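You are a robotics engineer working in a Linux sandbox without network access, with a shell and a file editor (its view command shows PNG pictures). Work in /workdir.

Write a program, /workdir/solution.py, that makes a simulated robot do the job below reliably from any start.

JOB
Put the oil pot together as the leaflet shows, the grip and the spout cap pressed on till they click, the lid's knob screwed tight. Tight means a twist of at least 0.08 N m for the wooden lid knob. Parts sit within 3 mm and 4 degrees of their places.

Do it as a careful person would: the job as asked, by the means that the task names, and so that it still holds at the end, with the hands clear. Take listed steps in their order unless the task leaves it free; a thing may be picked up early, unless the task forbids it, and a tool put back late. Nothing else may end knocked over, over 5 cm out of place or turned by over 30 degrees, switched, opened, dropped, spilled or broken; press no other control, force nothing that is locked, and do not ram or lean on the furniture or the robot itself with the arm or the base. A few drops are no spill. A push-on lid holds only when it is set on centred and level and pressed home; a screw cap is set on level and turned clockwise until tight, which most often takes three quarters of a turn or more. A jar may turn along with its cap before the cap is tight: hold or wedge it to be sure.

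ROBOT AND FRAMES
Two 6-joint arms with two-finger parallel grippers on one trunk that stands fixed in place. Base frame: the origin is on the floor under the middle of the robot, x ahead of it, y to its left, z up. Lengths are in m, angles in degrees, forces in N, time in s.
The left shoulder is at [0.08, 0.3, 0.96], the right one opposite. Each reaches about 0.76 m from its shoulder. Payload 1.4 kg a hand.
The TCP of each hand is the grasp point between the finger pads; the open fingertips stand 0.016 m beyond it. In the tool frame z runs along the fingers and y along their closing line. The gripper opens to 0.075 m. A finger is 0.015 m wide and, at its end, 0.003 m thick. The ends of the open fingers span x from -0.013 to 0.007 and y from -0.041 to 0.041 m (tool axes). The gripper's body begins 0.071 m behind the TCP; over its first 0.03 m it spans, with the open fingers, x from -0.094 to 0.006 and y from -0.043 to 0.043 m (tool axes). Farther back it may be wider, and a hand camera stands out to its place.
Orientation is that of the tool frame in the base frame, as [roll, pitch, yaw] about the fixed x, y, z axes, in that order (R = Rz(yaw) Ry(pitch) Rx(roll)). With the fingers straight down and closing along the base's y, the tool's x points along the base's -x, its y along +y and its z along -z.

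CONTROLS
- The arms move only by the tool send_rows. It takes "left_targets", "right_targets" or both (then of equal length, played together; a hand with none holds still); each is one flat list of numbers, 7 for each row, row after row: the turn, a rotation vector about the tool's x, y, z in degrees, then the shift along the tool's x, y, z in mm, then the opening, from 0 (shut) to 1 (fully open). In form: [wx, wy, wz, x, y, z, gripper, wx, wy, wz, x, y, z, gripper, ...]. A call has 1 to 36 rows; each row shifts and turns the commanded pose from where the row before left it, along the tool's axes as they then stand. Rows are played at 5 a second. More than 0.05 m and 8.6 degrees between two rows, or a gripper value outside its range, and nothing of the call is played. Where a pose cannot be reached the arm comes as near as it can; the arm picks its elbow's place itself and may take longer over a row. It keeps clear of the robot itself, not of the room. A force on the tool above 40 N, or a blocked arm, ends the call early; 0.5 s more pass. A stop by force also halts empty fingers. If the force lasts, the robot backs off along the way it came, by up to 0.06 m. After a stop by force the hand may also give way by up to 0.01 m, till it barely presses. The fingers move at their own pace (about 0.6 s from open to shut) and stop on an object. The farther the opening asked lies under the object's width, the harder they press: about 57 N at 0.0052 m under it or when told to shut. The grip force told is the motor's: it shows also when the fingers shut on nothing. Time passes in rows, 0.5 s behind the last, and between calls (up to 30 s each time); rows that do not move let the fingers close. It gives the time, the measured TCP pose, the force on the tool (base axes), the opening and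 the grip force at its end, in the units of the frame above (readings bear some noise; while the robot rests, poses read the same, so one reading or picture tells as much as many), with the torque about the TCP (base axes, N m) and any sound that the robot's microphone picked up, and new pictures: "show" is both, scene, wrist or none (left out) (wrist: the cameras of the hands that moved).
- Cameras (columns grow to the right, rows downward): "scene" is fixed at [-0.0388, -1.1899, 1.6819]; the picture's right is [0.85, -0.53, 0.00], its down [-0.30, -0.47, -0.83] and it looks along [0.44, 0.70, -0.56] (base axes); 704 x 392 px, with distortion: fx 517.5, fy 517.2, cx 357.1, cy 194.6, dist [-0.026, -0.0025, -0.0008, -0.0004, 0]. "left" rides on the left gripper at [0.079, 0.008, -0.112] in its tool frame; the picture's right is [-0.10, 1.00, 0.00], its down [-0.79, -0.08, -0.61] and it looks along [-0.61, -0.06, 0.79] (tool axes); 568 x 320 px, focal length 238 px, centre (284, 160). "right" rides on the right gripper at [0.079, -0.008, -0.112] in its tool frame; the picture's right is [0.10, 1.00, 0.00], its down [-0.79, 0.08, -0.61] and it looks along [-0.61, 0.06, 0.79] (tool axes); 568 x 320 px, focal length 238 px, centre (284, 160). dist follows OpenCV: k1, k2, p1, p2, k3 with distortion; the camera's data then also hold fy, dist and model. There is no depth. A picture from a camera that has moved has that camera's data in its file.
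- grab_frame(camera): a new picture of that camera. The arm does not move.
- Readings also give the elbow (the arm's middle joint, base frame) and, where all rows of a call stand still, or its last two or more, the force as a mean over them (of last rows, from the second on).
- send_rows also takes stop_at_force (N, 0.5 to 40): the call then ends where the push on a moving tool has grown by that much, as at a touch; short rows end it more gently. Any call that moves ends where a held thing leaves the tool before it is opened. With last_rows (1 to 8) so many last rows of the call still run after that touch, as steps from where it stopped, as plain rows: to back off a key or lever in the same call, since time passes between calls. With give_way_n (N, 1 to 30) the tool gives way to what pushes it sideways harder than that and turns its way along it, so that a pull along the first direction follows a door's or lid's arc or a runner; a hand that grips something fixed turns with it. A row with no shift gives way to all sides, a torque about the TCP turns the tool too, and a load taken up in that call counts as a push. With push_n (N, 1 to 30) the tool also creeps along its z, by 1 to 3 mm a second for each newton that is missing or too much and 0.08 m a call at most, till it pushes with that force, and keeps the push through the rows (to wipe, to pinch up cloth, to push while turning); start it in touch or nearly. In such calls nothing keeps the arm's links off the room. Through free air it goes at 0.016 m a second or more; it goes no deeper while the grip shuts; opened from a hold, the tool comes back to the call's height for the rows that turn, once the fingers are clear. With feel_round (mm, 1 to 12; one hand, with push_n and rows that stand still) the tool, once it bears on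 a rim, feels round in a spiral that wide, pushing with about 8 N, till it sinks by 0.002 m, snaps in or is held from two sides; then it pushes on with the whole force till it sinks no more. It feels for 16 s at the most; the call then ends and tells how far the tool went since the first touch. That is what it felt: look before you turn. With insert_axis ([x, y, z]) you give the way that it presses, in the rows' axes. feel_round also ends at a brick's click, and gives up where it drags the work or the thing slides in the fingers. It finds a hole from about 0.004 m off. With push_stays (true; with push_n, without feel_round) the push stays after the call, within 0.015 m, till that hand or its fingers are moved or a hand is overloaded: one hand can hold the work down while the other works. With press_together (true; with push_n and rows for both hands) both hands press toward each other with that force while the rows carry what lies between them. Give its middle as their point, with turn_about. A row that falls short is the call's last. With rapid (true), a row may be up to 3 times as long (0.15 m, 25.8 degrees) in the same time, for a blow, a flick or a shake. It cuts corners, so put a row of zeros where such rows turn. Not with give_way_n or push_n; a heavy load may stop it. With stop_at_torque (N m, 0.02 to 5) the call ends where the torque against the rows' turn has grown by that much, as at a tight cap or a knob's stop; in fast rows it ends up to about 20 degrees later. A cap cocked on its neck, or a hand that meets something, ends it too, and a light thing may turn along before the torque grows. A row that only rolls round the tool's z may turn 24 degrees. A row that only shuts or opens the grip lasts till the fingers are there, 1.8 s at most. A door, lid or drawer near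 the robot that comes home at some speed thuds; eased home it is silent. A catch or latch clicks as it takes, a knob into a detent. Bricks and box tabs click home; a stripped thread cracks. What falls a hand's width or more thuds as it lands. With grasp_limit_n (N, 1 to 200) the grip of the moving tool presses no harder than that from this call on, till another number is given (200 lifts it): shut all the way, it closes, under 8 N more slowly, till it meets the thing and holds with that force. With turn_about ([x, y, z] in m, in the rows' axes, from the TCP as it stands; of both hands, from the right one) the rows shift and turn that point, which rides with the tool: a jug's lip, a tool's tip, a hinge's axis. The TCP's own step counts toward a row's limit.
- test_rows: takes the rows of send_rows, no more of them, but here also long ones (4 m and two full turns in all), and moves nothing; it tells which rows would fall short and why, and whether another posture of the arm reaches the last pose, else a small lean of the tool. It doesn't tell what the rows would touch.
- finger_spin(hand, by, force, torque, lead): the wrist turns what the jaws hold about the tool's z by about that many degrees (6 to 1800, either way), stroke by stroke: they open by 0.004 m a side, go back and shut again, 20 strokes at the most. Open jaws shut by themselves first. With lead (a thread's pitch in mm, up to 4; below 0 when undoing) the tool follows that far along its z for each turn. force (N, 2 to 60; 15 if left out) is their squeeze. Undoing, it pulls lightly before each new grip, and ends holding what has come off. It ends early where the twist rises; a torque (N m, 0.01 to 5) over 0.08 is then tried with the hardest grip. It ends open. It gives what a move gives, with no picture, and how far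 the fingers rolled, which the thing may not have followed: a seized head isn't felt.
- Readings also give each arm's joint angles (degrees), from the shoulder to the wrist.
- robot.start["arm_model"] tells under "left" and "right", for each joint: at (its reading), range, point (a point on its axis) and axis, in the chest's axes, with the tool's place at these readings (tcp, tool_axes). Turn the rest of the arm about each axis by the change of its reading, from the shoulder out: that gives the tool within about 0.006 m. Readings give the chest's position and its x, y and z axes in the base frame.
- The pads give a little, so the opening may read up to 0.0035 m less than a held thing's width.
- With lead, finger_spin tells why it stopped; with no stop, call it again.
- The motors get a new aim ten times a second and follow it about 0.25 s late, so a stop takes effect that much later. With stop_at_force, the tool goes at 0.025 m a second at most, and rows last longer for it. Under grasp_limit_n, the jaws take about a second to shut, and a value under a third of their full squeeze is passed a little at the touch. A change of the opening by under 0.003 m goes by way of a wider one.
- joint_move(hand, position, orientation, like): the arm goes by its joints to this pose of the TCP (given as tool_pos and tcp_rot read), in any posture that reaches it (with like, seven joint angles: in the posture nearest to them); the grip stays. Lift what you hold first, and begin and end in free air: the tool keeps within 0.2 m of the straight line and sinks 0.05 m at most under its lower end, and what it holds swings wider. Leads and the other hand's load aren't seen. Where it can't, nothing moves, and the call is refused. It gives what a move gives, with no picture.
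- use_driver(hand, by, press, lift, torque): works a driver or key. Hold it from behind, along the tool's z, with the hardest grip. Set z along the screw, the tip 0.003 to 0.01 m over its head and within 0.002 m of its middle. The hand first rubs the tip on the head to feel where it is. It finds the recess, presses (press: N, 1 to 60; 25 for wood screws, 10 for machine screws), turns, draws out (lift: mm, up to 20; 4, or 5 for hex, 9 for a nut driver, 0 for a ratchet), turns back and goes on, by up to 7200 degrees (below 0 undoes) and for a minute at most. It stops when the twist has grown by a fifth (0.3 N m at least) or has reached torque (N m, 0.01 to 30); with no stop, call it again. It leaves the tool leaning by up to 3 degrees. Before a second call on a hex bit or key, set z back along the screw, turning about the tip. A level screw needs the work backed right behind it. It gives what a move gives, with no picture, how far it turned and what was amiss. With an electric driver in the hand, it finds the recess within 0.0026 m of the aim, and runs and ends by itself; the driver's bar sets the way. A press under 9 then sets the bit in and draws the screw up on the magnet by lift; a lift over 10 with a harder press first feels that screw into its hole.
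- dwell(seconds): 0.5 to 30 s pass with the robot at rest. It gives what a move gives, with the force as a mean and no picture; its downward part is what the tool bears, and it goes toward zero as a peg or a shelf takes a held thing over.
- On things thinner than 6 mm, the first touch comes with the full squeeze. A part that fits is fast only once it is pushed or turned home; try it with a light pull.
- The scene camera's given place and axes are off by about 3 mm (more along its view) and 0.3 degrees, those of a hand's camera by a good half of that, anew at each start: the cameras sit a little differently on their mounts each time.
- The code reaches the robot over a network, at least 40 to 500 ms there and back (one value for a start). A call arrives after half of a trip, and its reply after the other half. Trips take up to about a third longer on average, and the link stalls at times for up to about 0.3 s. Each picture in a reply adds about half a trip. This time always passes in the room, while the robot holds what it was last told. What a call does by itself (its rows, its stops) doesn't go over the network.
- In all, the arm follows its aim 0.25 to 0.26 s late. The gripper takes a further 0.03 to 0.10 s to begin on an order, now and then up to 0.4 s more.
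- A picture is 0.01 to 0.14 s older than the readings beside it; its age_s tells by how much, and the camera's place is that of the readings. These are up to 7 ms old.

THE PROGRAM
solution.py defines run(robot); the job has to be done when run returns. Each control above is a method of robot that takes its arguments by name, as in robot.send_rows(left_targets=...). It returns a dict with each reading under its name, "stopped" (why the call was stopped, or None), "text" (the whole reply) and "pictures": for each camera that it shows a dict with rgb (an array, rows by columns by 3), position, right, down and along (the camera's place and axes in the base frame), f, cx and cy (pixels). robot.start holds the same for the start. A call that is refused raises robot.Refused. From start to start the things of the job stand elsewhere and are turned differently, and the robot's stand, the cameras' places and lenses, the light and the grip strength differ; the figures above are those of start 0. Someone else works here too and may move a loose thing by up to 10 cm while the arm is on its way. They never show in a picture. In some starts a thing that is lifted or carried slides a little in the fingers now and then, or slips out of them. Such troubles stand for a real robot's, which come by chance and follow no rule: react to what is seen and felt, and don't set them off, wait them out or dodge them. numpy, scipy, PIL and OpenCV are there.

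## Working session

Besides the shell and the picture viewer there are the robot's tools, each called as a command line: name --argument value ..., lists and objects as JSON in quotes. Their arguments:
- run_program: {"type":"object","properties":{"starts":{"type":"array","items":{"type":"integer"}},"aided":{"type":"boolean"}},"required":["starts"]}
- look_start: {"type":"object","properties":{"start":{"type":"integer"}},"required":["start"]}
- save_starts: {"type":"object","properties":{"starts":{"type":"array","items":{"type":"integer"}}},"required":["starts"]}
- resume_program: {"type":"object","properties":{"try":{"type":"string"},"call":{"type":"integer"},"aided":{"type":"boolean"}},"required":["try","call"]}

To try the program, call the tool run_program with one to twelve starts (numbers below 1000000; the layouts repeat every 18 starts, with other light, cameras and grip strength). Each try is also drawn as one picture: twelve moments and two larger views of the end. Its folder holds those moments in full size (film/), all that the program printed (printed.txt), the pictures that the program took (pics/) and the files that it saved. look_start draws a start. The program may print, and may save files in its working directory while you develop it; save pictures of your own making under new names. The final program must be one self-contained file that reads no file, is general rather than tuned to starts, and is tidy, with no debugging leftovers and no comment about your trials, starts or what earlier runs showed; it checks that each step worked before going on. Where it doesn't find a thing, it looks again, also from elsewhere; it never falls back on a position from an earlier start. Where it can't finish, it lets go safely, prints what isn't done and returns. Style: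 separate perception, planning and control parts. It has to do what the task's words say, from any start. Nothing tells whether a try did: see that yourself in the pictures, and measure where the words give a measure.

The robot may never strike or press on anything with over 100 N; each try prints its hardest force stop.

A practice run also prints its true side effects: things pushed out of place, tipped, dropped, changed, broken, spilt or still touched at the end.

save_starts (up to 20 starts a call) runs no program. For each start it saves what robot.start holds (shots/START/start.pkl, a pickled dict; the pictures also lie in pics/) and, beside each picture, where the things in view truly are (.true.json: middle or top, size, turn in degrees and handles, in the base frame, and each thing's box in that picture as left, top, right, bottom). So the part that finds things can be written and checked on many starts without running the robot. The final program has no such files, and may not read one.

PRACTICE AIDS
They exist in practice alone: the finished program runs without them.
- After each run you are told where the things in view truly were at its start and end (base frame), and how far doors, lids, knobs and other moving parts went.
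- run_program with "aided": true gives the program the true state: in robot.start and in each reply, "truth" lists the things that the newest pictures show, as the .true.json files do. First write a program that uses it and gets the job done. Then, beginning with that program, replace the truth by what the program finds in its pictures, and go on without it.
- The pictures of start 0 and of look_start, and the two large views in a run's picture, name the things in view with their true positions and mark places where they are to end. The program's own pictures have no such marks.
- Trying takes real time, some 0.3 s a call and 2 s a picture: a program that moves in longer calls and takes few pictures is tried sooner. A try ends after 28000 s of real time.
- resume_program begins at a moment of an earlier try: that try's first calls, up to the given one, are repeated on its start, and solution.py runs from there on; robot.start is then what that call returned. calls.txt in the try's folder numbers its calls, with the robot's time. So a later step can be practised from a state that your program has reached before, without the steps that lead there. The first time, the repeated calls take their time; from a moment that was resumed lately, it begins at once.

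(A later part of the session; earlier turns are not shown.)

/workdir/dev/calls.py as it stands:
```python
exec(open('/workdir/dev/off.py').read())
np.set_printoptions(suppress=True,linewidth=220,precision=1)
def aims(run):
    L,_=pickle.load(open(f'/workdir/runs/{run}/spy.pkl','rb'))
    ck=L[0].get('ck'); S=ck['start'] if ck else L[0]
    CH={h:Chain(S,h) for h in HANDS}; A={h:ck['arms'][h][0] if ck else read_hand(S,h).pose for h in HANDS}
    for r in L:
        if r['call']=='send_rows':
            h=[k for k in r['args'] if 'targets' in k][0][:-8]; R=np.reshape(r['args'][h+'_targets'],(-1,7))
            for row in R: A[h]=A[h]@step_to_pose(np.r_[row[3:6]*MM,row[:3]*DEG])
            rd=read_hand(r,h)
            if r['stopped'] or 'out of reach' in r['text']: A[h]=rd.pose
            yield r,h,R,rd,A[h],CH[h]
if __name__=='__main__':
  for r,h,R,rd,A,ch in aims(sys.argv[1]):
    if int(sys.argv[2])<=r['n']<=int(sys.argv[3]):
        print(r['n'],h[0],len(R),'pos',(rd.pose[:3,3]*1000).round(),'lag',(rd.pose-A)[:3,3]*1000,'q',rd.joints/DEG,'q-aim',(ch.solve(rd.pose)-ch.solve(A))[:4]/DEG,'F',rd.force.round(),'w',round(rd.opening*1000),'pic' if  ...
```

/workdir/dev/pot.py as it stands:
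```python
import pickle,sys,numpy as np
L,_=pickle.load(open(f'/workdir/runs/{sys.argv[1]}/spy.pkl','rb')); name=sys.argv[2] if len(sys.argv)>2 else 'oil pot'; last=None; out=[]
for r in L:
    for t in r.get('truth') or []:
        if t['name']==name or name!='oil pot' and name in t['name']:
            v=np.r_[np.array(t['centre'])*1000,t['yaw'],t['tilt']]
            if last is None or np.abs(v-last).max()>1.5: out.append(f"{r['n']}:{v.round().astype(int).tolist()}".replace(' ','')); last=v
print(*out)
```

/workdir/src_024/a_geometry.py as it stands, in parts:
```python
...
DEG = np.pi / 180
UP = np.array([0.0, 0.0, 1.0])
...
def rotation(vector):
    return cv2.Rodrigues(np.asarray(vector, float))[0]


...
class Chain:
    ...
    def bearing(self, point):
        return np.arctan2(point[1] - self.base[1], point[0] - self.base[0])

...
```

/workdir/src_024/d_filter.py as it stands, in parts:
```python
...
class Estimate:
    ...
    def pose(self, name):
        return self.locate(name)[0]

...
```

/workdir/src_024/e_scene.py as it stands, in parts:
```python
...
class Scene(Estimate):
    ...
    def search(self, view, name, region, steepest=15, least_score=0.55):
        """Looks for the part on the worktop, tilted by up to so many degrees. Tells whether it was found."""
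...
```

```bash
cd /workdir && python dev/calls.py 025_start209 440 452; python dev/calls.py 025_start209 474 477;python dev/calls.py 025_start209 552 555; python dev/calls.py 025_start209 589 599; for r in $(ls runs | grep -E '^(018|022|025)'); do echo $r $(grep "step 8" runs/$r/trace.txt | cut -d' ' -f1) $(python dev/pot.py $r | sed 's/,838//g; s/,0\]/]/g' | cut -c1-150); done
```

```text
440 r 1 pos [537.  11. 972.] lag [-0.2 -0.5 -8.3] q [ 31.3  30.2  82.4  13.8  81.1 -10. ] q-aim [-0.1  0.9 -0.4  0.7] F [-1. -1. -0.] w 33 pic 
441 r 10 pos [538.  13. 967.] lag [27.3 18.1 77.1] q [31.3 30.7 83.1 12.3 80.8 -9.5] q-aim [ 0.  -4.6 -3.2 -4.8] F [-8. -5. 10.] w 33  
442 r 14 pos [534.  18. 968.] lag [28.3 19.5 76.9] q [ 36.9  30.8  82.9  12.4 103.4   9.9] q-aim [ 0.2 -4.3 -3.3 -5.3] F [-6. -4. 11.] w 33  
443 r 9 pos [536.  17. 972.] lag [ 1.9 -0.1  8. ] q [ 36.9  30.7  82.2  13.  103.7   9.6] q-aim [-0.  -0.3 -1.   0.6] F [-5. -3.  1.] w 33  
444 r 2 pos [535.  18. 967.] lag [1.4 0.9 3. ] q [ 36.9  31.1  82.4  12.8 103.4   9.8] q-aim [-0.   0.1 -0.7  0.3] F [-4. -3.  0.] w 50  
445 r 4 pos [537.  13. 969.] lag [-0.4  1.3 -6.1] q [32.  30.8 82.  13.9 83.7 -7.2] q-aim [ 0.   0.8 -0.3  0.3] F [3. 3. 1.] w 50  
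446 r 1 pos [538.  11. 970.] lag [ -0.4   0.8 -10.2] q [31.9 30.7 81.9 14.3 83.9 -7.6] q-aim [-0.1  1.3 -0.7  0.9] F [-2. -0. -3.] w 50  
447 r 1 pos [539.  12. 976.] lag [ 0.4  1.9 -8.4] q [32.  30.2 81.9 13.8 84.1 -7.7] q-aim [ 0.   1.4 -1.   0.9] F [ 3.  2. -1.] w 50  
448 r 2 pos [538.  12. 975.] lag [ 0.3  1.5 -8.8] q [32.  30.1 82.  13.8 84.1 -7.8] q-aim [ 0.   1.4 -1.   1. ] F [-0. -0. -1.] w 33  
449 r 1 pos [538.  12. 976.] lag [ 0.3  1.5 -8.6] q [32.  30.1 82.  13.8 84.1 -7.8] q-aim [ 0.   1.4 -1.   1. ] F [ 1.  0. -0.] w 33 pic 
450 r 10 pos [538.  14. 970.] lag [25.5 17.8 78. ] q [32.  30.6 82.5 13.  83.5 -7.5] q-aim [ 0.  -4.7 -3.3 -4.2] F [-4. -3. 14.] w 32  
451 r 14 pos [533.  18. 970.] lag [30.2 20.6 77.7] q [ 36.6  30.1  83.9  11.3 101.2   7.7] q-aim [ 0.1 -4.2 -3.3 -6. ] F [-4. -3. 11.] w 32  
452 r 9 pos [536.  17. 976.] lag [ 3.  -1.5  9.4] q [ 36.4  29.9  83.2  11.8 101.6   7.5] q-aim [-0.2 -0.4 -0.9  0.5] F [4. 4. 3.] w 32  
474 r 1 pos [540.  14. 974.] lag [  0.5   2.3 -11.4] q [32.  31.  80.9 14.2 83.9 -7.9] q-aim [ 0.3  1.4 -0.4  0.1] F [1. 1. 0.] w 33 pic 
475 r 10 pos [539.  18. 968.] lag [25.1 18.8 78.1] q [32.3 31.5 81.4 13.3 83.7 -7.3] q-aim [ 0.2 -4.7 -3.4 -4. ] F [-10.  -7.  12.] w 33  
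476 r 14 pos [536.  23. 969.] lag [31.5 22.1 78.1] q [ 36.8  30.9  83.1  11.  101.2   7.9] q-aim [ 0.2 -3.9 -3.7 -6.1] F [-4. -2. 13.] w 33  
477 r 9 pos [536.  23. 974.] lag [1.8 0.4 8. ] q [ 37.   30.8  82.6  11.3 102.1   8.1] q-aim [ 0.2 -0.4 -0.6  0.1] F [-6. -4.  2.] w 33  
552 r 1 pos [539.  26. 973.] lag [  1.7   0.9 -10.2] q [32.7 32.2 79.2 14.7 82.4 -8.9] q-aim [ 0.   1.5 -0.8  0.5] F [1. 0. 0.] w 33 pic 
553 r 10 pos [539.  28. 967.] lag [26.3 17.9 78.4] q [32.8 32.7 80.  13.2 82.2 -8.3] q-aim [ 0.  -4.7 -3.1 -4.7] F [-5. -6. 13.] w 33  
554 r 14 pos [537.  34. 968.] lag [26.2 21.3 78. ] q [ 38.4  33.9  78.   14.7 105.   11.4] q-aim [ 0.5 -4.2 -3.7 -4.8] F [-9. -5. 11.] w 33  
555 r 9 pos [539.  33. 973.] lag [ 2.8 -0.3  8.7] q [ 38.4  33.9  76.9  15.4 105.6  11.2] q-aim [ 0.  -0.2 -1.2  0.6] F [-2. -3.  1.] w 33  
589 l 1 pos [545.  23. 962.] lag [-0.8  0.7 -6.9] q [ 33.   30.9  81.4  18.2 102.9   8.1] q-aim [-0.1  0.8 -0.5  1. ] F [-2.  1. -0.] w 32 pic 
590 l 10 pos [548.  20. 957.] lag [ 30.9 -15.5  73.9] q [ 33.   31.4  82.2  16.1 102.6   7.8] q-aim [-0.  -4.5 -3.  -5.1] F [-9.  6. 11.] w 32  
591 l 14 pos [555.  26. 956.] lag [ 31.9 -13.3  74.2] q [ 26.9  32.   81.4  16.1  80.  -11.2] q-aim [-0.4 -4.6 -3.  -5. ] F [-13.   6.  11.] w 32  
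592 l 8 pos [556.  25. 960.] lag [ 1.6 -0.7  6.8] q [ 26.8  31.8  81.1  16.2  79.8 -11.3] q-aim [-0.1 -0.4 -0.4 -0. ] F [-10.   5.   0.] w 32  
593 l 2 pos [557.  26. 961.] lag [2.  0.4 7.6] q [ 26.7  31.8  81.1  16.2  79.8 -11.3] q-aim [-0.2 -0.5 -0.3 -0.1] F [ 1. -0.  0.] w 50  
594 l 4 pos [547.  23. 959.] lag [ 0.7  0.5 -3. ] q [32.1 31.3 81.5 17.5 99.9  5.6] q-aim [-0.1  0.5 -0.4  0.4] F [-2.  2. -0.] w 50  
595 l 1 pos [548.  23. 960.] lag [ 1.9  1.8 -3.8] q [32.  31.2 81.2 17.8 99.9  5.6] q-aim [-0.4  0.9 -1.   1. ] F [ 1. -1. -4.] w 50  
596 l 2 pos [547.  23. 959.] lag [ 1.5  1.1 -5. ] q [ 32.2  31.2  81.4  17.4 100.1   5.7] q-aim [-0.2  0.9 -0.7  0.6] F [ 1. -1.  1.] w 32  
597 l 1 pos [548.  23. 959.] lag [ 1.6  1.2 -4.9] q [ 32.1  31.2  81.5  17.4 100.1   5.7] q-aim [-0.3  0.9 -0.7  0.6] F [ 0. -0. -0.] w 32 pic 
598 l 10 pos [549.  22. 955.] lag [ 29.9 -14.9  76.2] q [32.1 31.5 82.  16.4 99.9  5.6] q-aim [-0.  -4.8 -3.3 -4.2] F [-4.  2. 14.] w 32  
599 l 14 pos [554.  27. 959.] lag [0. 0. 0.] q [30.4 30.8 83.2 14.4 95.   0.9] q-aim [0. 0. 0. 0.] F [ 0. -0.  1.] w 32  stopped in row 6 (left hand): the torque grew by the amount 
018_start10 [377 0:[578,-61,100] 75:[566,-58,839,108,1] 76:[564,-57,839,108,1] 137:[565,-56,110] 142:[564,-58,113] 478:[566,-58,113]
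018_start11 [341 0:[550,-7,-90] 130:[538,-19,839,-97,1] 131:[538,-20,839,-99,1] 132:[537,-22,-100] 377:[537,-23,-102] 429:[539,-22,-102] 468:[539,-20,-103]
018_start13 [316 0:[550,-57,-90] 112:[538,-64,840,-97,2] 113:[534,-66,839,-99,1] 114:[534,-68,839,-100,1] 425:[535,-68,-102]
018_start14 [370 0:[503,5,-90] 81:[501,7,-92] 139:[500,8,839,-94,1] 141:[499,12,843,-95,5] 142:[499,14,845,-97,7] 143:[496,13,843,-99,4] 144:[495,9,-99] 250:[489,6,840
018_start16 [310 0:[541,34,-85] 149:[536,28,839,-93,1] 368:[536,26,-94] 424:[538,26,-95]
018_start17 [308 0:[432,-102,-3] 132:[433,-104,839,-2,1]
018_start2 [319 0:[434,-1,-19]
018_start3 [319 0:[516,1,71] 107:[510,3,840,76,2] 109:[510,4,78] 429:[512,4,78]
018_start4 [333 0:[462,-133,178] 102:[465,-133,840,178,2] 103:[466,-133,842,179,3] 105:[463,-134,180] 418:[465,-134,180]
018_start5
018_start6 0:[531,-35,178] 72:[509,-38,179] 73:[505,-38,179] 109:[506,-39,-180] 111:[509,-39,841,-179,3] 112:[511,-40,844,-179,5] 113:[514,-40,847,-178,8] 114:[5
018_start7 [318 0:[500,43,-90] 72:[488,42,840,-97,2] 73:[486,41,840,-98,2] 75:[486,41,-98]
022_start100 [369 0:[578,-61,100] 126:[579,-61,102] 453:[581,-60,101] 497:[582,-58,99]
022_start105 [353 0:[493,-58,-89] 411:[495,-58,-89]
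022_start107 [288 0:[432,-102,-3]
022_start108 [352 0:[517,-170,104] 390:[518,-172,104] 467:[520,-172,103]
022_start109 [280 0:[496,7,-91]
022_start120 [358 0:[500,-107,-90]
022_start132 0:[531,-35,178] 97:[532,-37,839,-180,1] 99:[535,-38,841,-178,3] 100:[541,-41,-174] 139:[543,-43,840,-172,2] 140:[545,-43,842,-172,3] 141:[553,-44,-168
022_start135 [341 0:[401,40,-90]
022_start147 [324 0:[516,1,71] 449:[518,1,71]
022_start152 [290 0:[502,-143,-90]
022_start5 [319 0:[446,-57,-89] 418:[448,-57,-90]
022_start6 [331 0:[531,-35,178] 89:[533,-38,839,-179,1] 90:[533,-41,839,-176] 91:[534,-41,840,-176,2] 93:[533,-42,-174] 405:[535,-42,-175]
025_start202 [348 0:[462,-133,178] 19:[451,-85,-177] 104:[453,-85,839,-176,1] 106:[452,-87,-174] 406:[454,-87,-175]
025_start206 [301 0:[502,-143,-90]
025_start208 0:[578,-61,100]
025_start209 [373 0:[550,-7,-90] 401:[551,-5,-90] 442:[551,-3,-93] 451:[551,-1,-94] 476:[551,4,-98] 500:[551,7,-101] 554:[552,13,-106] 591:[557,17,-112] 599:[560,19,-11
025_start210 [358 0:[500,-107,-90] 460:[502,-107,-90]Traceback (most recent call last):
  File "/workdir/dev/pot.py", line 2, in <module>
    L,_=pickle.load(open(f'/workdir/runs/{sys.argv[1]}/spy.pkl','rb')); name=sys.argv[2] if len(sys.argv)>2 else 'oil pot'; last=None; out=[]
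                    ~~~~^^^^^^^^^^^^^^^^^^^^^^^^^^^^^^^^^^^^^^^^^^^^^
FileNotFoundError: [Errno 2] No such file or directory: '/workdir/runs/018_start5/spy.pkl'
```

```bash
cd /workdir && cat > dev/strokes.py <<'E'
exec(open('/workdir/dev/calls.py').read().split("if __name__")[0])
import re
def th(r,n): return next((t for t in r.get('truth') or [] if t['name']==n),None)
def axis(t): return np.array(t['centre'])-rotation(UP*t['yaw']*DEG)@[.007,0,0]
for run in sys.argv[1:]:
    tw=[(int(m[1]),int(m[2]),m[3]=='True') for m in re.finditer(r'\[(\d+) .*twist (\d+) stop (\w+)',open(f'/workdir/runs/{run}/trace.txt').read())]
    C={r['n']:(r,h,rd,A,ch) for r,h,R,rd,A,ch in aims(run)}; out={0:[],1:[]}
    for n,ang,stop in tw:
        k=max(i for i in range(n-4,n) if i in C and C[i][0].get('pictures'))
        if stop: continue
        row=[]
        for i in (k+1,k+2):
            r,h,rd,A,ch=C[i]; Rm=rotation(-UP*ch.bearing(rd.pose[:3,3]))
            p0,p1,l=th(C[k][0],'oil pot'),th(r,'oil pot'),th(r,'oil pot lid')
            if not(p0 and p1 and l): break
            row+=[*(-Rm@rd.force),*(Rm@(np.array(l['centre'])-axis(p1)))[:2]*1000]
        else: out[ang<30].append(row+[*(Rm@(axis(p1)-axis(p0)))[:2]*1000,p1['yaw']-p0['yaw'] if abs(p1['yaw']-p0['yaw'])<90 else 0])
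    for k in out:
        if out[k]: m=np.mean(out[k],0); print(run[4:],h[0],(7,13)[k],len(out[k]),'press F',m[:3],'lid',m[3:5],'end F',m[5:8],'lid',m[8:10],'pot',m[10:])
E
python dev/strokes.py $(ls runs | grep -E '^(022|025)') | sort -k3,3n -s | sed 's/  */ /g'
```

```text
start100 r 7 11 press F [ 2.7 -0.2 -6.4] lid [3.1 2. ] end F [ 9.3 1.6 -3.7] lid [4.4 1.3] pot [ 0.4 -0.1 -0.1]
start105 r 7 10 press F [ 2.3 -0.2 -7. ] lid [0.1 2.4] end F [ 4.2 -0. -5. ] lid [2.7 1.4] pot [ 0.2 -0.1 0. ]
start107 r 7 9 press F [-2. -0.3 -7. ] lid [-2.5 1.2] end F [ 0.3 -0.7 -6. ] lid [-1.4 1.2] pot [-0. -0.1 -0.1]
start108 r 7 9 press F [ 0.2 -0.1 -6.5] lid [-0.4 2.5] end F [ 7.6 -0.1 -3.5] lid [3.2 1.6] pot [ 0.1 -0.1 0. ]
start109 l 7 10 press F [-2.9 0.3 -8.2] lid [1.9 2.3] end F [ 7.2 1.8 -3.1] lid [4.3 1.4] pot [ 0.1 -0.1 0. ]
start120 r 7 10 press F [ 3.3 -0.1 -5.8] lid [-0.4 1.6] end F [ 3.1 0.2 -5.4] lid [2.2 0.6] pot [ 0.1 -0. -0.1]
start135 l 7 8 press F [ 3.4 0.5 -4.6] lid [-0.6 2.4] end F [ 3.9 0.2 -4.2] lid [-0.2 2.8] pot [-0.1 0.1 0. ]
start147 r 7 11 press F [-0.5 0.2 -7.2] lid [2. 1.2] end F [ 7. 1.4 -3.6] lid [3.5 0.6] pot [ 0.1 -0.1 0. ]
start152 r 7 9 press F [ 1.8 -0.3 -6.4] lid [-1.5 2.6] end F [ 7.9 0.9 -3.1] lid [2.7 1.3] pot [ 0.1 -0.1 -0.1]
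start5 r 7 9 press F [ 0.9 -0.4 -7.3] lid [0. 1.3] end F [ 3.4 -0.5 -5.4] lid [3. 0.] pot [ 0. -0. -0.1]
start6 r 7 11 press F [ 4.1 -0.4 -5.2] lid [3.5 1.7] end F [10.6 1.8 -2.3] lid [4.2 1.6] pot [ 0.2 -0.1 -0.1]
start202 r 7 9 press F [-0.6 -0.3 -6.5] lid [-0.4 2.9] end F [ 6. 0.3 -3.2] lid [2.8 1.7] pot [ 0.2 -0.1 -0.1]
start206 r 7 9 press F [-2.5 0.3 -8.6] lid [0.1 1.7] end F [ 4.8 0.6 -4.7] lid [1.6 1.3] pot [ 0.1 -0. -0.1]
start209 l 7 9 press F [ 5. 0.1 -6.3] lid [2.6 3.4] end F [ 7.5 1.7 -4.6] lid [4.2 2.5] pot [ 0.4 0.1 -0.2]
start210 r 7 10 press F [ 3.7 -0.3 -5.1] lid [0.3 1.8] end F [ 3. 0.5 -4.1] lid [2.8 1.2] pot [ 0.2 -0.1 0. ]
start100 r 13 1 press F [ 3. 0.6 -12.6] lid [3.7 1.5] end F [ 7.3 0.2 -11.4] lid [4.8 1. ] pot [ 0.7 1.9 -1. ]
start105 r 13 1 press F [ 6.7 0.6 -11.3] lid [1.6 2.6] end F [ 7.5 0.3 -9.8] lid [3.2 1.6] pot [ 0.1 -0.1 -1. ]
start107 r 13 1 press F [ -2.7 0.3 -13.4] lid [-2. -1.6] end F [ -1. -0.2 -12.6] lid [0.3 0.6] pot [0.5 0.9 0. ]
start108 r 13 1 press F [ 4.5 -0.3 -12.3] lid [0.3 3.8] end F [ 7.3 -0.9 -10.9] lid [3.1 2.1] pot [ 1. -0.3 0. ]
start109 l 13 1 press F [ 8.5 -0.8 -12.1] lid [4.1 2.7] end F [ 7.1 1. -10.1] lid [4.1 2.6] pot [0.8 0.5 0. ]
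start120 r 13 1 press F [ -0.5 0.3 -13.7] lid [0.2 3.2] end F [10.3 -0.2 -8.6] lid [3. 1.9] pot [0. 0. 0.]
start135 l 13 1 press F [ -1.2 0.2 -13.5] lid [-0.9 4.3] end F [ -2.4 -0.2 -14.1] lid [-1.7 3.7] pot [0.8 0.6 0. ]
start147 r 13 1 press F [ 4.5 0.5 -14.6] lid [4.2 0.4] end F [ 8.5 0.6 -10.2] lid [4.7 1.2] pot [0. 0. 0.]
start152 r 13 1 press F [ 2.8 -0.1 -12.7] lid [-1.3 2.6] end F [ -0.6 0.4 -13.1] lid [2.5 1.2] pot [0. 0. 0.]
start5 r 13 1 press F [ -2.9 0.1 -16.3] lid [2.8 0.6] end F [ 1.2 0.4 -12.6] lid [3.6 0.1] pot [ 0.8 -0.5 0. ]
start6 r 13 1 press F [ 10.8 0.4 -10.7] lid [5.6 1.9] end F [ 3.8 1.3 -11.9] lid [5.7 1.9] pot [0.5 0.9 0. ]
start202 r 13 1 press F [11.2 -0.9 -9.6] lid [-1.6 1.2] end F [ 6.7 0.7 -12.1] lid [2.4 0.3] pot [0.4 0.9 0. ]
start206 r 13 1 press F [ 1.4 -0.8 -15.2] lid [-2.2 3. ] end F [ -1.5 -0.5 -15.8] lid [2.5 1.2] pot [0. 0. 0.]
start209 l 13 8 press F [ 9.1 0.2 -12.4] lid [4.6 2.3] end F [ 7.2 0.2 -11.2] lid [4.5 1.8] pot [ 1.6 2.4 -2.2]
start210 r 13 1 press F [ -1.3 0.7 -17.4] lid [0.3 3.1] end F [ 2. 0.6 -12.8] lid [3.1 1.9] pot [0. 0. 0.]
```

```bash
cd /workdir && python - <<'E'
import glob,re
for f in sorted(glob.glob('runs/02[25]*/trace.txt')):
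    L=open(f).read().split('\n'); out=[]
    for i,l in enumerate(L):
        m=re.search(r'inspected (\w+) (\d)',l)
        if m:
            looks=[x for x in L[:i] if ' look ' in x][-int(m[2]):]
            out.append(m[1][:3]+':'+','.join(''.join(re.findall(r'(?:grip|cap)([+?-])',x)) for x in looks))
    print(f[5:17],*out)
E
awk '/step 2/{p=1} p' runs/025_start208/trace.txt | grep -v -E "fingers|settle|backoff|CHECKP" | cut -c1-220 | head -75
```

```text
022_start100 str:, lid:++,,?, lid:++,,?, lid:+?,,?,
022_start105 str:++, lid:++,,++,++ lid:+?,,++,++ lid:+?,,++,++
022_start107 str:+?,++ lid:++,++,?,?
022_start108 str:+?, lid:++,+,+, lid:++,+,+,
022_start109 str:++,++ lid:++,++,,+ lid:++,++,,+ lid:++,++,,+
022_start120 str:++, lid:++,,++,++ lid:++,,++,++ lid:++,,++,+?
022_start132
022_start135 str:++,++ lid:++,++,,+ lid:++,++,,+ lid:++,++,,+
022_start147 str:, lid:,,++,+ lid:,,+,+
022_start152 str:++,? lid:++,,++,+ lid:++,,++,++ lid:++,,++,+ lid:++,?,++,+
022_start5/t str:++, lid:++,,++,++ lid:++,,++,++ lid:++,,++,++
022_start6/t str:,+ lid:,+?,, lid:,++,,+?
025_start202 str:+,? lid:,+,,++ lid:,+,,++ lid:,+,,++ lid:,+,,++
025_start206 str:++, lid:++,,++,++ lid:++,,++,++ lid:++,?,++,+ lid:++,?,++,+
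025_start208
025_start209 str:+?, lid:--,-?,,- lid:--,--,,?
025_start210 str:++, lid:+?,,++,++ lid:+?,,++,+ lid:+?,,++,+ lid:++,,++,+?
[78 163s 261r]   lie cap False 0 None err[ 4.1 -1.7 -0.3] tilt 4.6/90
[79 168s 266r]   travel left [285.9 382.1 999. ] q [-18.  -4. 104.  74.  92.  -0.] err [-3.2  1.2  1.6  0.2  0.1  0.4]
[80 172s 270r]   travel right [396.3 -65.9 852.3] q [35. 29. 98. 36. 89. -1.] err [0.1 0.9 1.6 0.4 0.2 0.1]
[81 174s 271r] look 20 right pot+.59/58/1.0/.1/3 cup+1.00/12/.0/.0/0 grip+1.00/30/1.0/.4/2 cap?.45/25/.9/1.0/-1
[81 174s 272r]   lie cap False 1 [45. 45.] err[ 3.5 -1.6 -1.8] tilt 91.7/90
[82 178s 275r]   travel right [395.2 -67.8 844.9] q [ 30.  29.  99.  40.  64. -63.] err [ 1.2 -1.3 -0.2  0.1  0.   0. ]
[83 179s 278r] look 21 right pot+.54/77/.0/.0/12 cup+.57/24/.5/.1/2 grip+.89/72/1.0/1.0/3 cap+.69/60/1.0/1.0/4
[83 179s 279r]   lie cap True 2 [88. 76.] err[ 3.  -2.1 -0.8] tilt 90.0/90
[84 203s 319r]   travel right [ 285.8 -382.1  999. ] q [-19.  -4. 104.  73.  89.  -1.] err [-1.3 -0.6 -0.2 -0.   0.4 -0.7]
[85 210s 327r]   travel left [383.9 -67.  911.4] q [ 54.  35.  75.  47. 117.  46.] err [-0.8 -3.  -1.8  0.2  0.  -0.1]
[86 212s 329r] look 22 left pot+.84/107/1.0/.7/1 cup+.81/132/1.0/1.0/6 stra-.33/12/.8/1.0/-1 grip+1.00/54/1.0/1.0/0 knob+1.00/64/1.0/1.0/11 cap+1.00/28/1.0/.7/3
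[88 216s 334r] look 23 left pot-.36/12/1.0/.6/-1 cup+.78/115/.9/.9/2 stra-.12/3/.8/1.0/-1 grip+1.00/18/1.0/.1/2 knob+1.00/59/1.0/1.0/3 cap+.90/57/1.0/1.0/3
[94 223s 341r]   sink -0.0 1.2,0.4,8.5 L3 F1 | 0.4,-0.7,5.0 L4 F1 | -0.1,0.3,1.8 L3 F2 | -0.3,0.2,0.9 L4 F1 | -0.3,0.1,-0.0 L4 F-0
[97 230s 354r] look 24 left pot+.77/82/1.0/.4/1 cup+.82/129/1.0/1.0/4 stra-.34/12/.8/1.0/-1 grip+.98/52/.9/1.0/0 knob+.98/65/1.0/1.0/8 cap+.93/25/.9/1.0/0
[97 230s 354r] took cap left lean 55 err[ 2.  -3.4 -0.8] tilt 89.5/89
[98 245s 388r]   travel left [ 450.1 -104.1  856.3] q [ 44.  41.  85.  10.  79. -13.] err [-0.7  2.1 -3.7  0.2  0.2 -0.1]
[99 246s 390r] look 25 left pot+.90/101/1.0/.4/8 cart+.70/32/.9/1.0/1 knob+.92/46/1.0/1.0/0 cap+.93/25/.9/1.0/5
[105 253s 401r]   sink -0.1 -0.1,-0.8,9.8 L3 F2 | 0.0,-0.4,5.1 L4 F1 | 0.2,-0.4,3.0 L4 F0 | -0.3,-0.1,1.0 L4 F2 | -0.2,0.1,-0.1 L4 F0
[109 259s 410r] look 26 left pot+.89/125/.9/.7/2 cart+.89/39/.9/1.0/1 stra?.00/0/.5/.7/-1 knob+.88/46/1.0/1.0/0 cap+1.00/62/1.0/1.0/10
[109 259s 410r] PUTDOWN cap [ 460.3 -121.8  801.5] err[ 2.5 -2.7 -0.3] tilt 93.8/90
[109 259s 411r]   lie cap False 1 [58. 53.] err[ 2.3 -2.8 -0.3] tilt 90.1/90
[110 267s 418r]   travel left [285.9 382.1 999. ] q [-18.  -4. 104.  73.  92.  -0.] err [-2.6  2.1  0.7  0.4  0.3  0.5]
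[111 272s 424r]   travel right [ 457.7 -114.1  860.4] q [25. 34. 88. 41. 88. -1.] err [ 3.1  1.1 -1.4 -0.   0.  -0.1]
[112 273s 426r] look 27 right pot+.77/71/1.0/.7/0 cup+.83/65/.9/.5/0 grip+1.00/23/1.0/.2/1 cap+.96/55/1.0/1.0/1
[112 273s 427r]   lie cap True 2 [120. 111.] err[ 1.4 -4.1  1.1] tilt 90.9/90
[113 280s 433r]   travel right [ 458.1 -124.8  913. ] q [ 9. 41. 74. 66. 61. 64.] err [-0.6 -1.3 -1.2  0.2  0.5 -0.5]
[114 281s 435r] look 28 right pot+.88/145/.9/.9/9 grip+.72/58/.9/1.0/0 knob+.97/33/1.0/.9/2 cap+.70/35/1.0/.8/0
[116 285s 439r] look 29 right pot+.87/174/1.0/1.0/5 grip+.93/69/1.0/.8/0 knob+.97/38/1.0/.7/1 cap+.61/52/1.0/1.0/1
[121 291s 446r]   sink -0.0 -0.4,1.3,10.0 L4 F1 | -0.2,0.9,5.4 L4 F0 | -1.0,0.3,2.1 L3 F1 | -0.4,-0.6,-0.0 L3 F-1
[124 298s 455r] look 30 right pot+.85/174/.8/1.0/4 grip+.77/64/.8/1.0/0 knob+1.00/50/1.0/1.0/1 cap+.62/45/1.0/1.0/2
[124 298s 455r] took cap right lean 64 err[ 2.  -3.8  1.6] tilt 89.7/90
[125 305s 464r]   travel right [ 587.  -157.2  921.1] q [ 15.  26. 109. -20.  88.  -1.] err [ 0.2 -1.4 -2.3 -0.1  0.2 -0. ]
[126 306s 467r] look 31 right pot+.82/246/1.0/.3/3 cap+.62/48/1.0/1.0/0
[127 313s 479r]   travel left [ 461.1  -39.5 1010.8] q [40. 26. 75. 35. 90. -1.] err [ 1.4 -1.9  0.6  0.1 -0.2 -0.1]
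[128 314s 481r] look 32 left pot+.97/145/.9/.4/1 knob+1.00/17/1.0/.2/1 cap+.91/10/1.0/.2/1
[138 325s 501r] look 33 right pot+.98/107/1.0/.5/4 grip+.93/14/1.0/.4/7 cap+.69/51/1.0/1.0/3
[139 326s 504r] look 34 left pot+.98/139/.9/.4/1 stra?1.00/8/1.0/.4/-1 knob+1.00/16/1.0/.2/1 cap+.89/8/1.0/.1/2
[139 326s 504r] lined cap err[ 2.8 -4.1  0.3] tilt 0.3/179 pot err[ 3.  -3.7  0.2] tilt 0.0/0 yaw 0.1 ['right', 'left']
[142 330s 509r]   sink 13.7 0.8,-0.5,17.3 L4 F1 | 1.3,-0.2,14.1 L7 F2 | 3.4,1.0,13.7 L13 F1
[145 334s 516r] SETBACK <run_path>.Setback: the cap does not go on
[146 340s 526r]   travel left [285.9 382.1 999. ] q [-18.  -4. 104.  73.  92.  -0.] err [-0.9  1.5 -0.3 -0.   0.2  0.2]
[147 344s 532r]   travel right [ 589.7 -161.2  921.4] q [  6.  31.  99.  -8.  53. -22.] err [-0.6 -0.9 -2.4  0.   0.3 -0. ]
[148 345s 534r] look 35 right pot+.74/182/1.0/.5/2 cup+.94/104/.9/.7/3 cap+.62/49/1.0/1.0/0
[149 351s 543r]   travel left [549.4 -24.1 963.9] q [ 26.  43.  61.  31.  57. -30.] err [ 0.4 -0.5 -0.4 -0.1 -0.  -0.6]
[150 352s 546r] look 36 left pot?.91/193/.3/.2/-1 stra?.47/8/.9/.9/-1 knob+.90/37/1.0/1.0/0 cap+.95/20/1.0/.4/1
[154 356s 554r] look 37 right pot+.87/97/1.0/.7/1 cup+.81/78/1.0/.7/2 cap+.54/43/1.0/1.0/0
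[155 358s 556r] look 38 left pot?.91/194/.3/.2/-1 stra?.44/8/.9/.9/-1 knob+.90/37/1.0/1.0/0 cap+.90/18/1.0/.4/0
[156 359s 558r] lined cap err[ 2.4 -4.6 -0. ] tilt 0.2/179 pot err[ 2.7 -4.2  0.2] tilt 0.0/0 yaw -0.1 ['right', 'left']
[159 362s 563r]   sink 13.7 0.3,0.1,14.5 L4 F3 | 2.4,0.2,14.1 L10 F4 | 4.3,0.1,13.7 L15 F2
[162 366s 571r] SETBACK <run_path>.Setback: the cap does not go on
[163 372s 580r]   travel left [285.9 382.1 999. ] q [-18.  -5. 105.  73.  92.  -0.] err [-0.4  2.9  1.   0.3  0.2  0.5]
[164 375s 586r]   travel right [ 591.8 -162.7  921.4] q [  3.  39.  83.  14.  37. -40.] err [-0.2 -2.7 -2.3  0.3  0.2 -0. ]
[165 376s 589r] look 39 right pot+.76/175/1.0/.5/1 cup+1.00/42/.7/.1/1 cap+.80/40/1.0/1.0/1
[166 382s 597r]   travel left [525.2 -52.7 984.5] q [ 34.  44.  50.  43.  76. -16.] err [ 1.2 -0.7 -2.5 -0.  -0.1 -0.3]
[167 383s 600r] look 40 left pot+.95/139/1.0/.2/1 stra+.57/20/.9/1.0/0 knob+1.00/31/1.0/.5/0 cap+.83/19/1.0/.5/1
[172 389s 610r] look 41 right pot+.82/71/1.0/.8/2 cup+.73/32/.7/.1/1 cap+.61/48/1.0/1.0/1
[173 390s 613r] look 42 left pot+.96/135/1.0/.2/0 stra+.57/20/.8/.5/0 knob+1.00/32/1.0/.5/0 cap+.60/12/.9/.4/0
[173 390s 613r] lined cap err[ 1.4 -5.4  0.7] tilt 0.4/179 pot err[ 2.4 -3.6  0.2] tilt 0.0/0 yaw 0.3 ['right', 'left']
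[177 395s 619r]   sink 13.3 0.2,-0.0,18.7 L3 F1 | 0.5,0.7,14.3 L5 F1 | 1.7,1.4,13.9 L10 F3 | 2.4,1.2,13.3 L16 F2
[180 399s 625r] SETBACK <run_path>.Setback: the cap does not go on
[181 405s 634r]   travel left [285.9 382.1 999. ] q [-18.  -4. 104.  73.  92.  -0.] err [-2.5  2.6  0.6  0.1  0.1  0.5]
[182 410s 642r]   travel right [ 587.  -154.3  921.5] q [ 21.  28. 106. -15. 108.   9.] err [-0.3  0.9  3.8  0.4 -0.6 -0.2]
[183 411s 644r] look 43 right pot+.84/223/1.0/.1/0 cap+.63/52/1.0/1.0/2
[184 417s 651r]   travel left [484.    6.6 981.4] q [ 30.  20.  94.  16.  70. -17.] err [ 0.8 -0.6 -1.  -0.2 -0.4 -0.3]
[185 418s 653r] look 44 left pot+.91/149/1.0/.4/1 knob+.98/49/1.0/1.0/1 cap+.92/12/1.0/.4/0
[189 422s 659r] look 45 right pot+.85/78/1.0/.2/2 cap+.61/51/1.0/1.0/1
[190 424s 662r] look 46 left pot+.85/140/.9/.4/0 knob+.98/49/1.0/1.0/0 cap+.62/8/1.0/.4/1
[190 424s 662r] lined cap err[ 2.1 -4.7  0.6] tilt 0.4/179 pot err[ 2.  -4.2  0.2] tilt 0.0/0 yaw -0.1 ['right', 'left']
[193 427s 667r]   sink 14.0 -0.8,0.1,16.2 L4 F1 | 1.5,-0.1,14.5 L8 F2 | 4.1,1.6,14.0 L13 F2
[196 431s 674r] SETBACK <run_path>.Setback: the cap does not go on
[197 437s 682r]   travel left [285.9 382.1 999. ] q [-18.  -4. 104.  73.  92.  -1.] err [-2.4  2.   1.2  0.3  0.3  0.5]
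[198 442s 691r]   travel right [ 592.5 -163.2  922.9] q [  2.  48.  63.  40.  29. -60.] err [ 0.  -2.  -2.9  0.3  0.4 -0.2]
[199 443s 693r] look 47 right pot+.79/166/1.0/.5/1 cap+.54/44/1.0/1.0/5
[200 450s 703r]   travel left [489.7 -65.3 963.8] q [40. 30. 85. 12. 91. -1.] err [ 1.2  0.8 -0.4  0.1 -0.2 -0. ]
[201 451s 705r] look 48 left pot+.98/183/1.0/.2/1 cart+.92/46/1.0/1.0/1 stra-.39/14/.8/1.0/-1 cap+.90/19/1.0/.6/6
```

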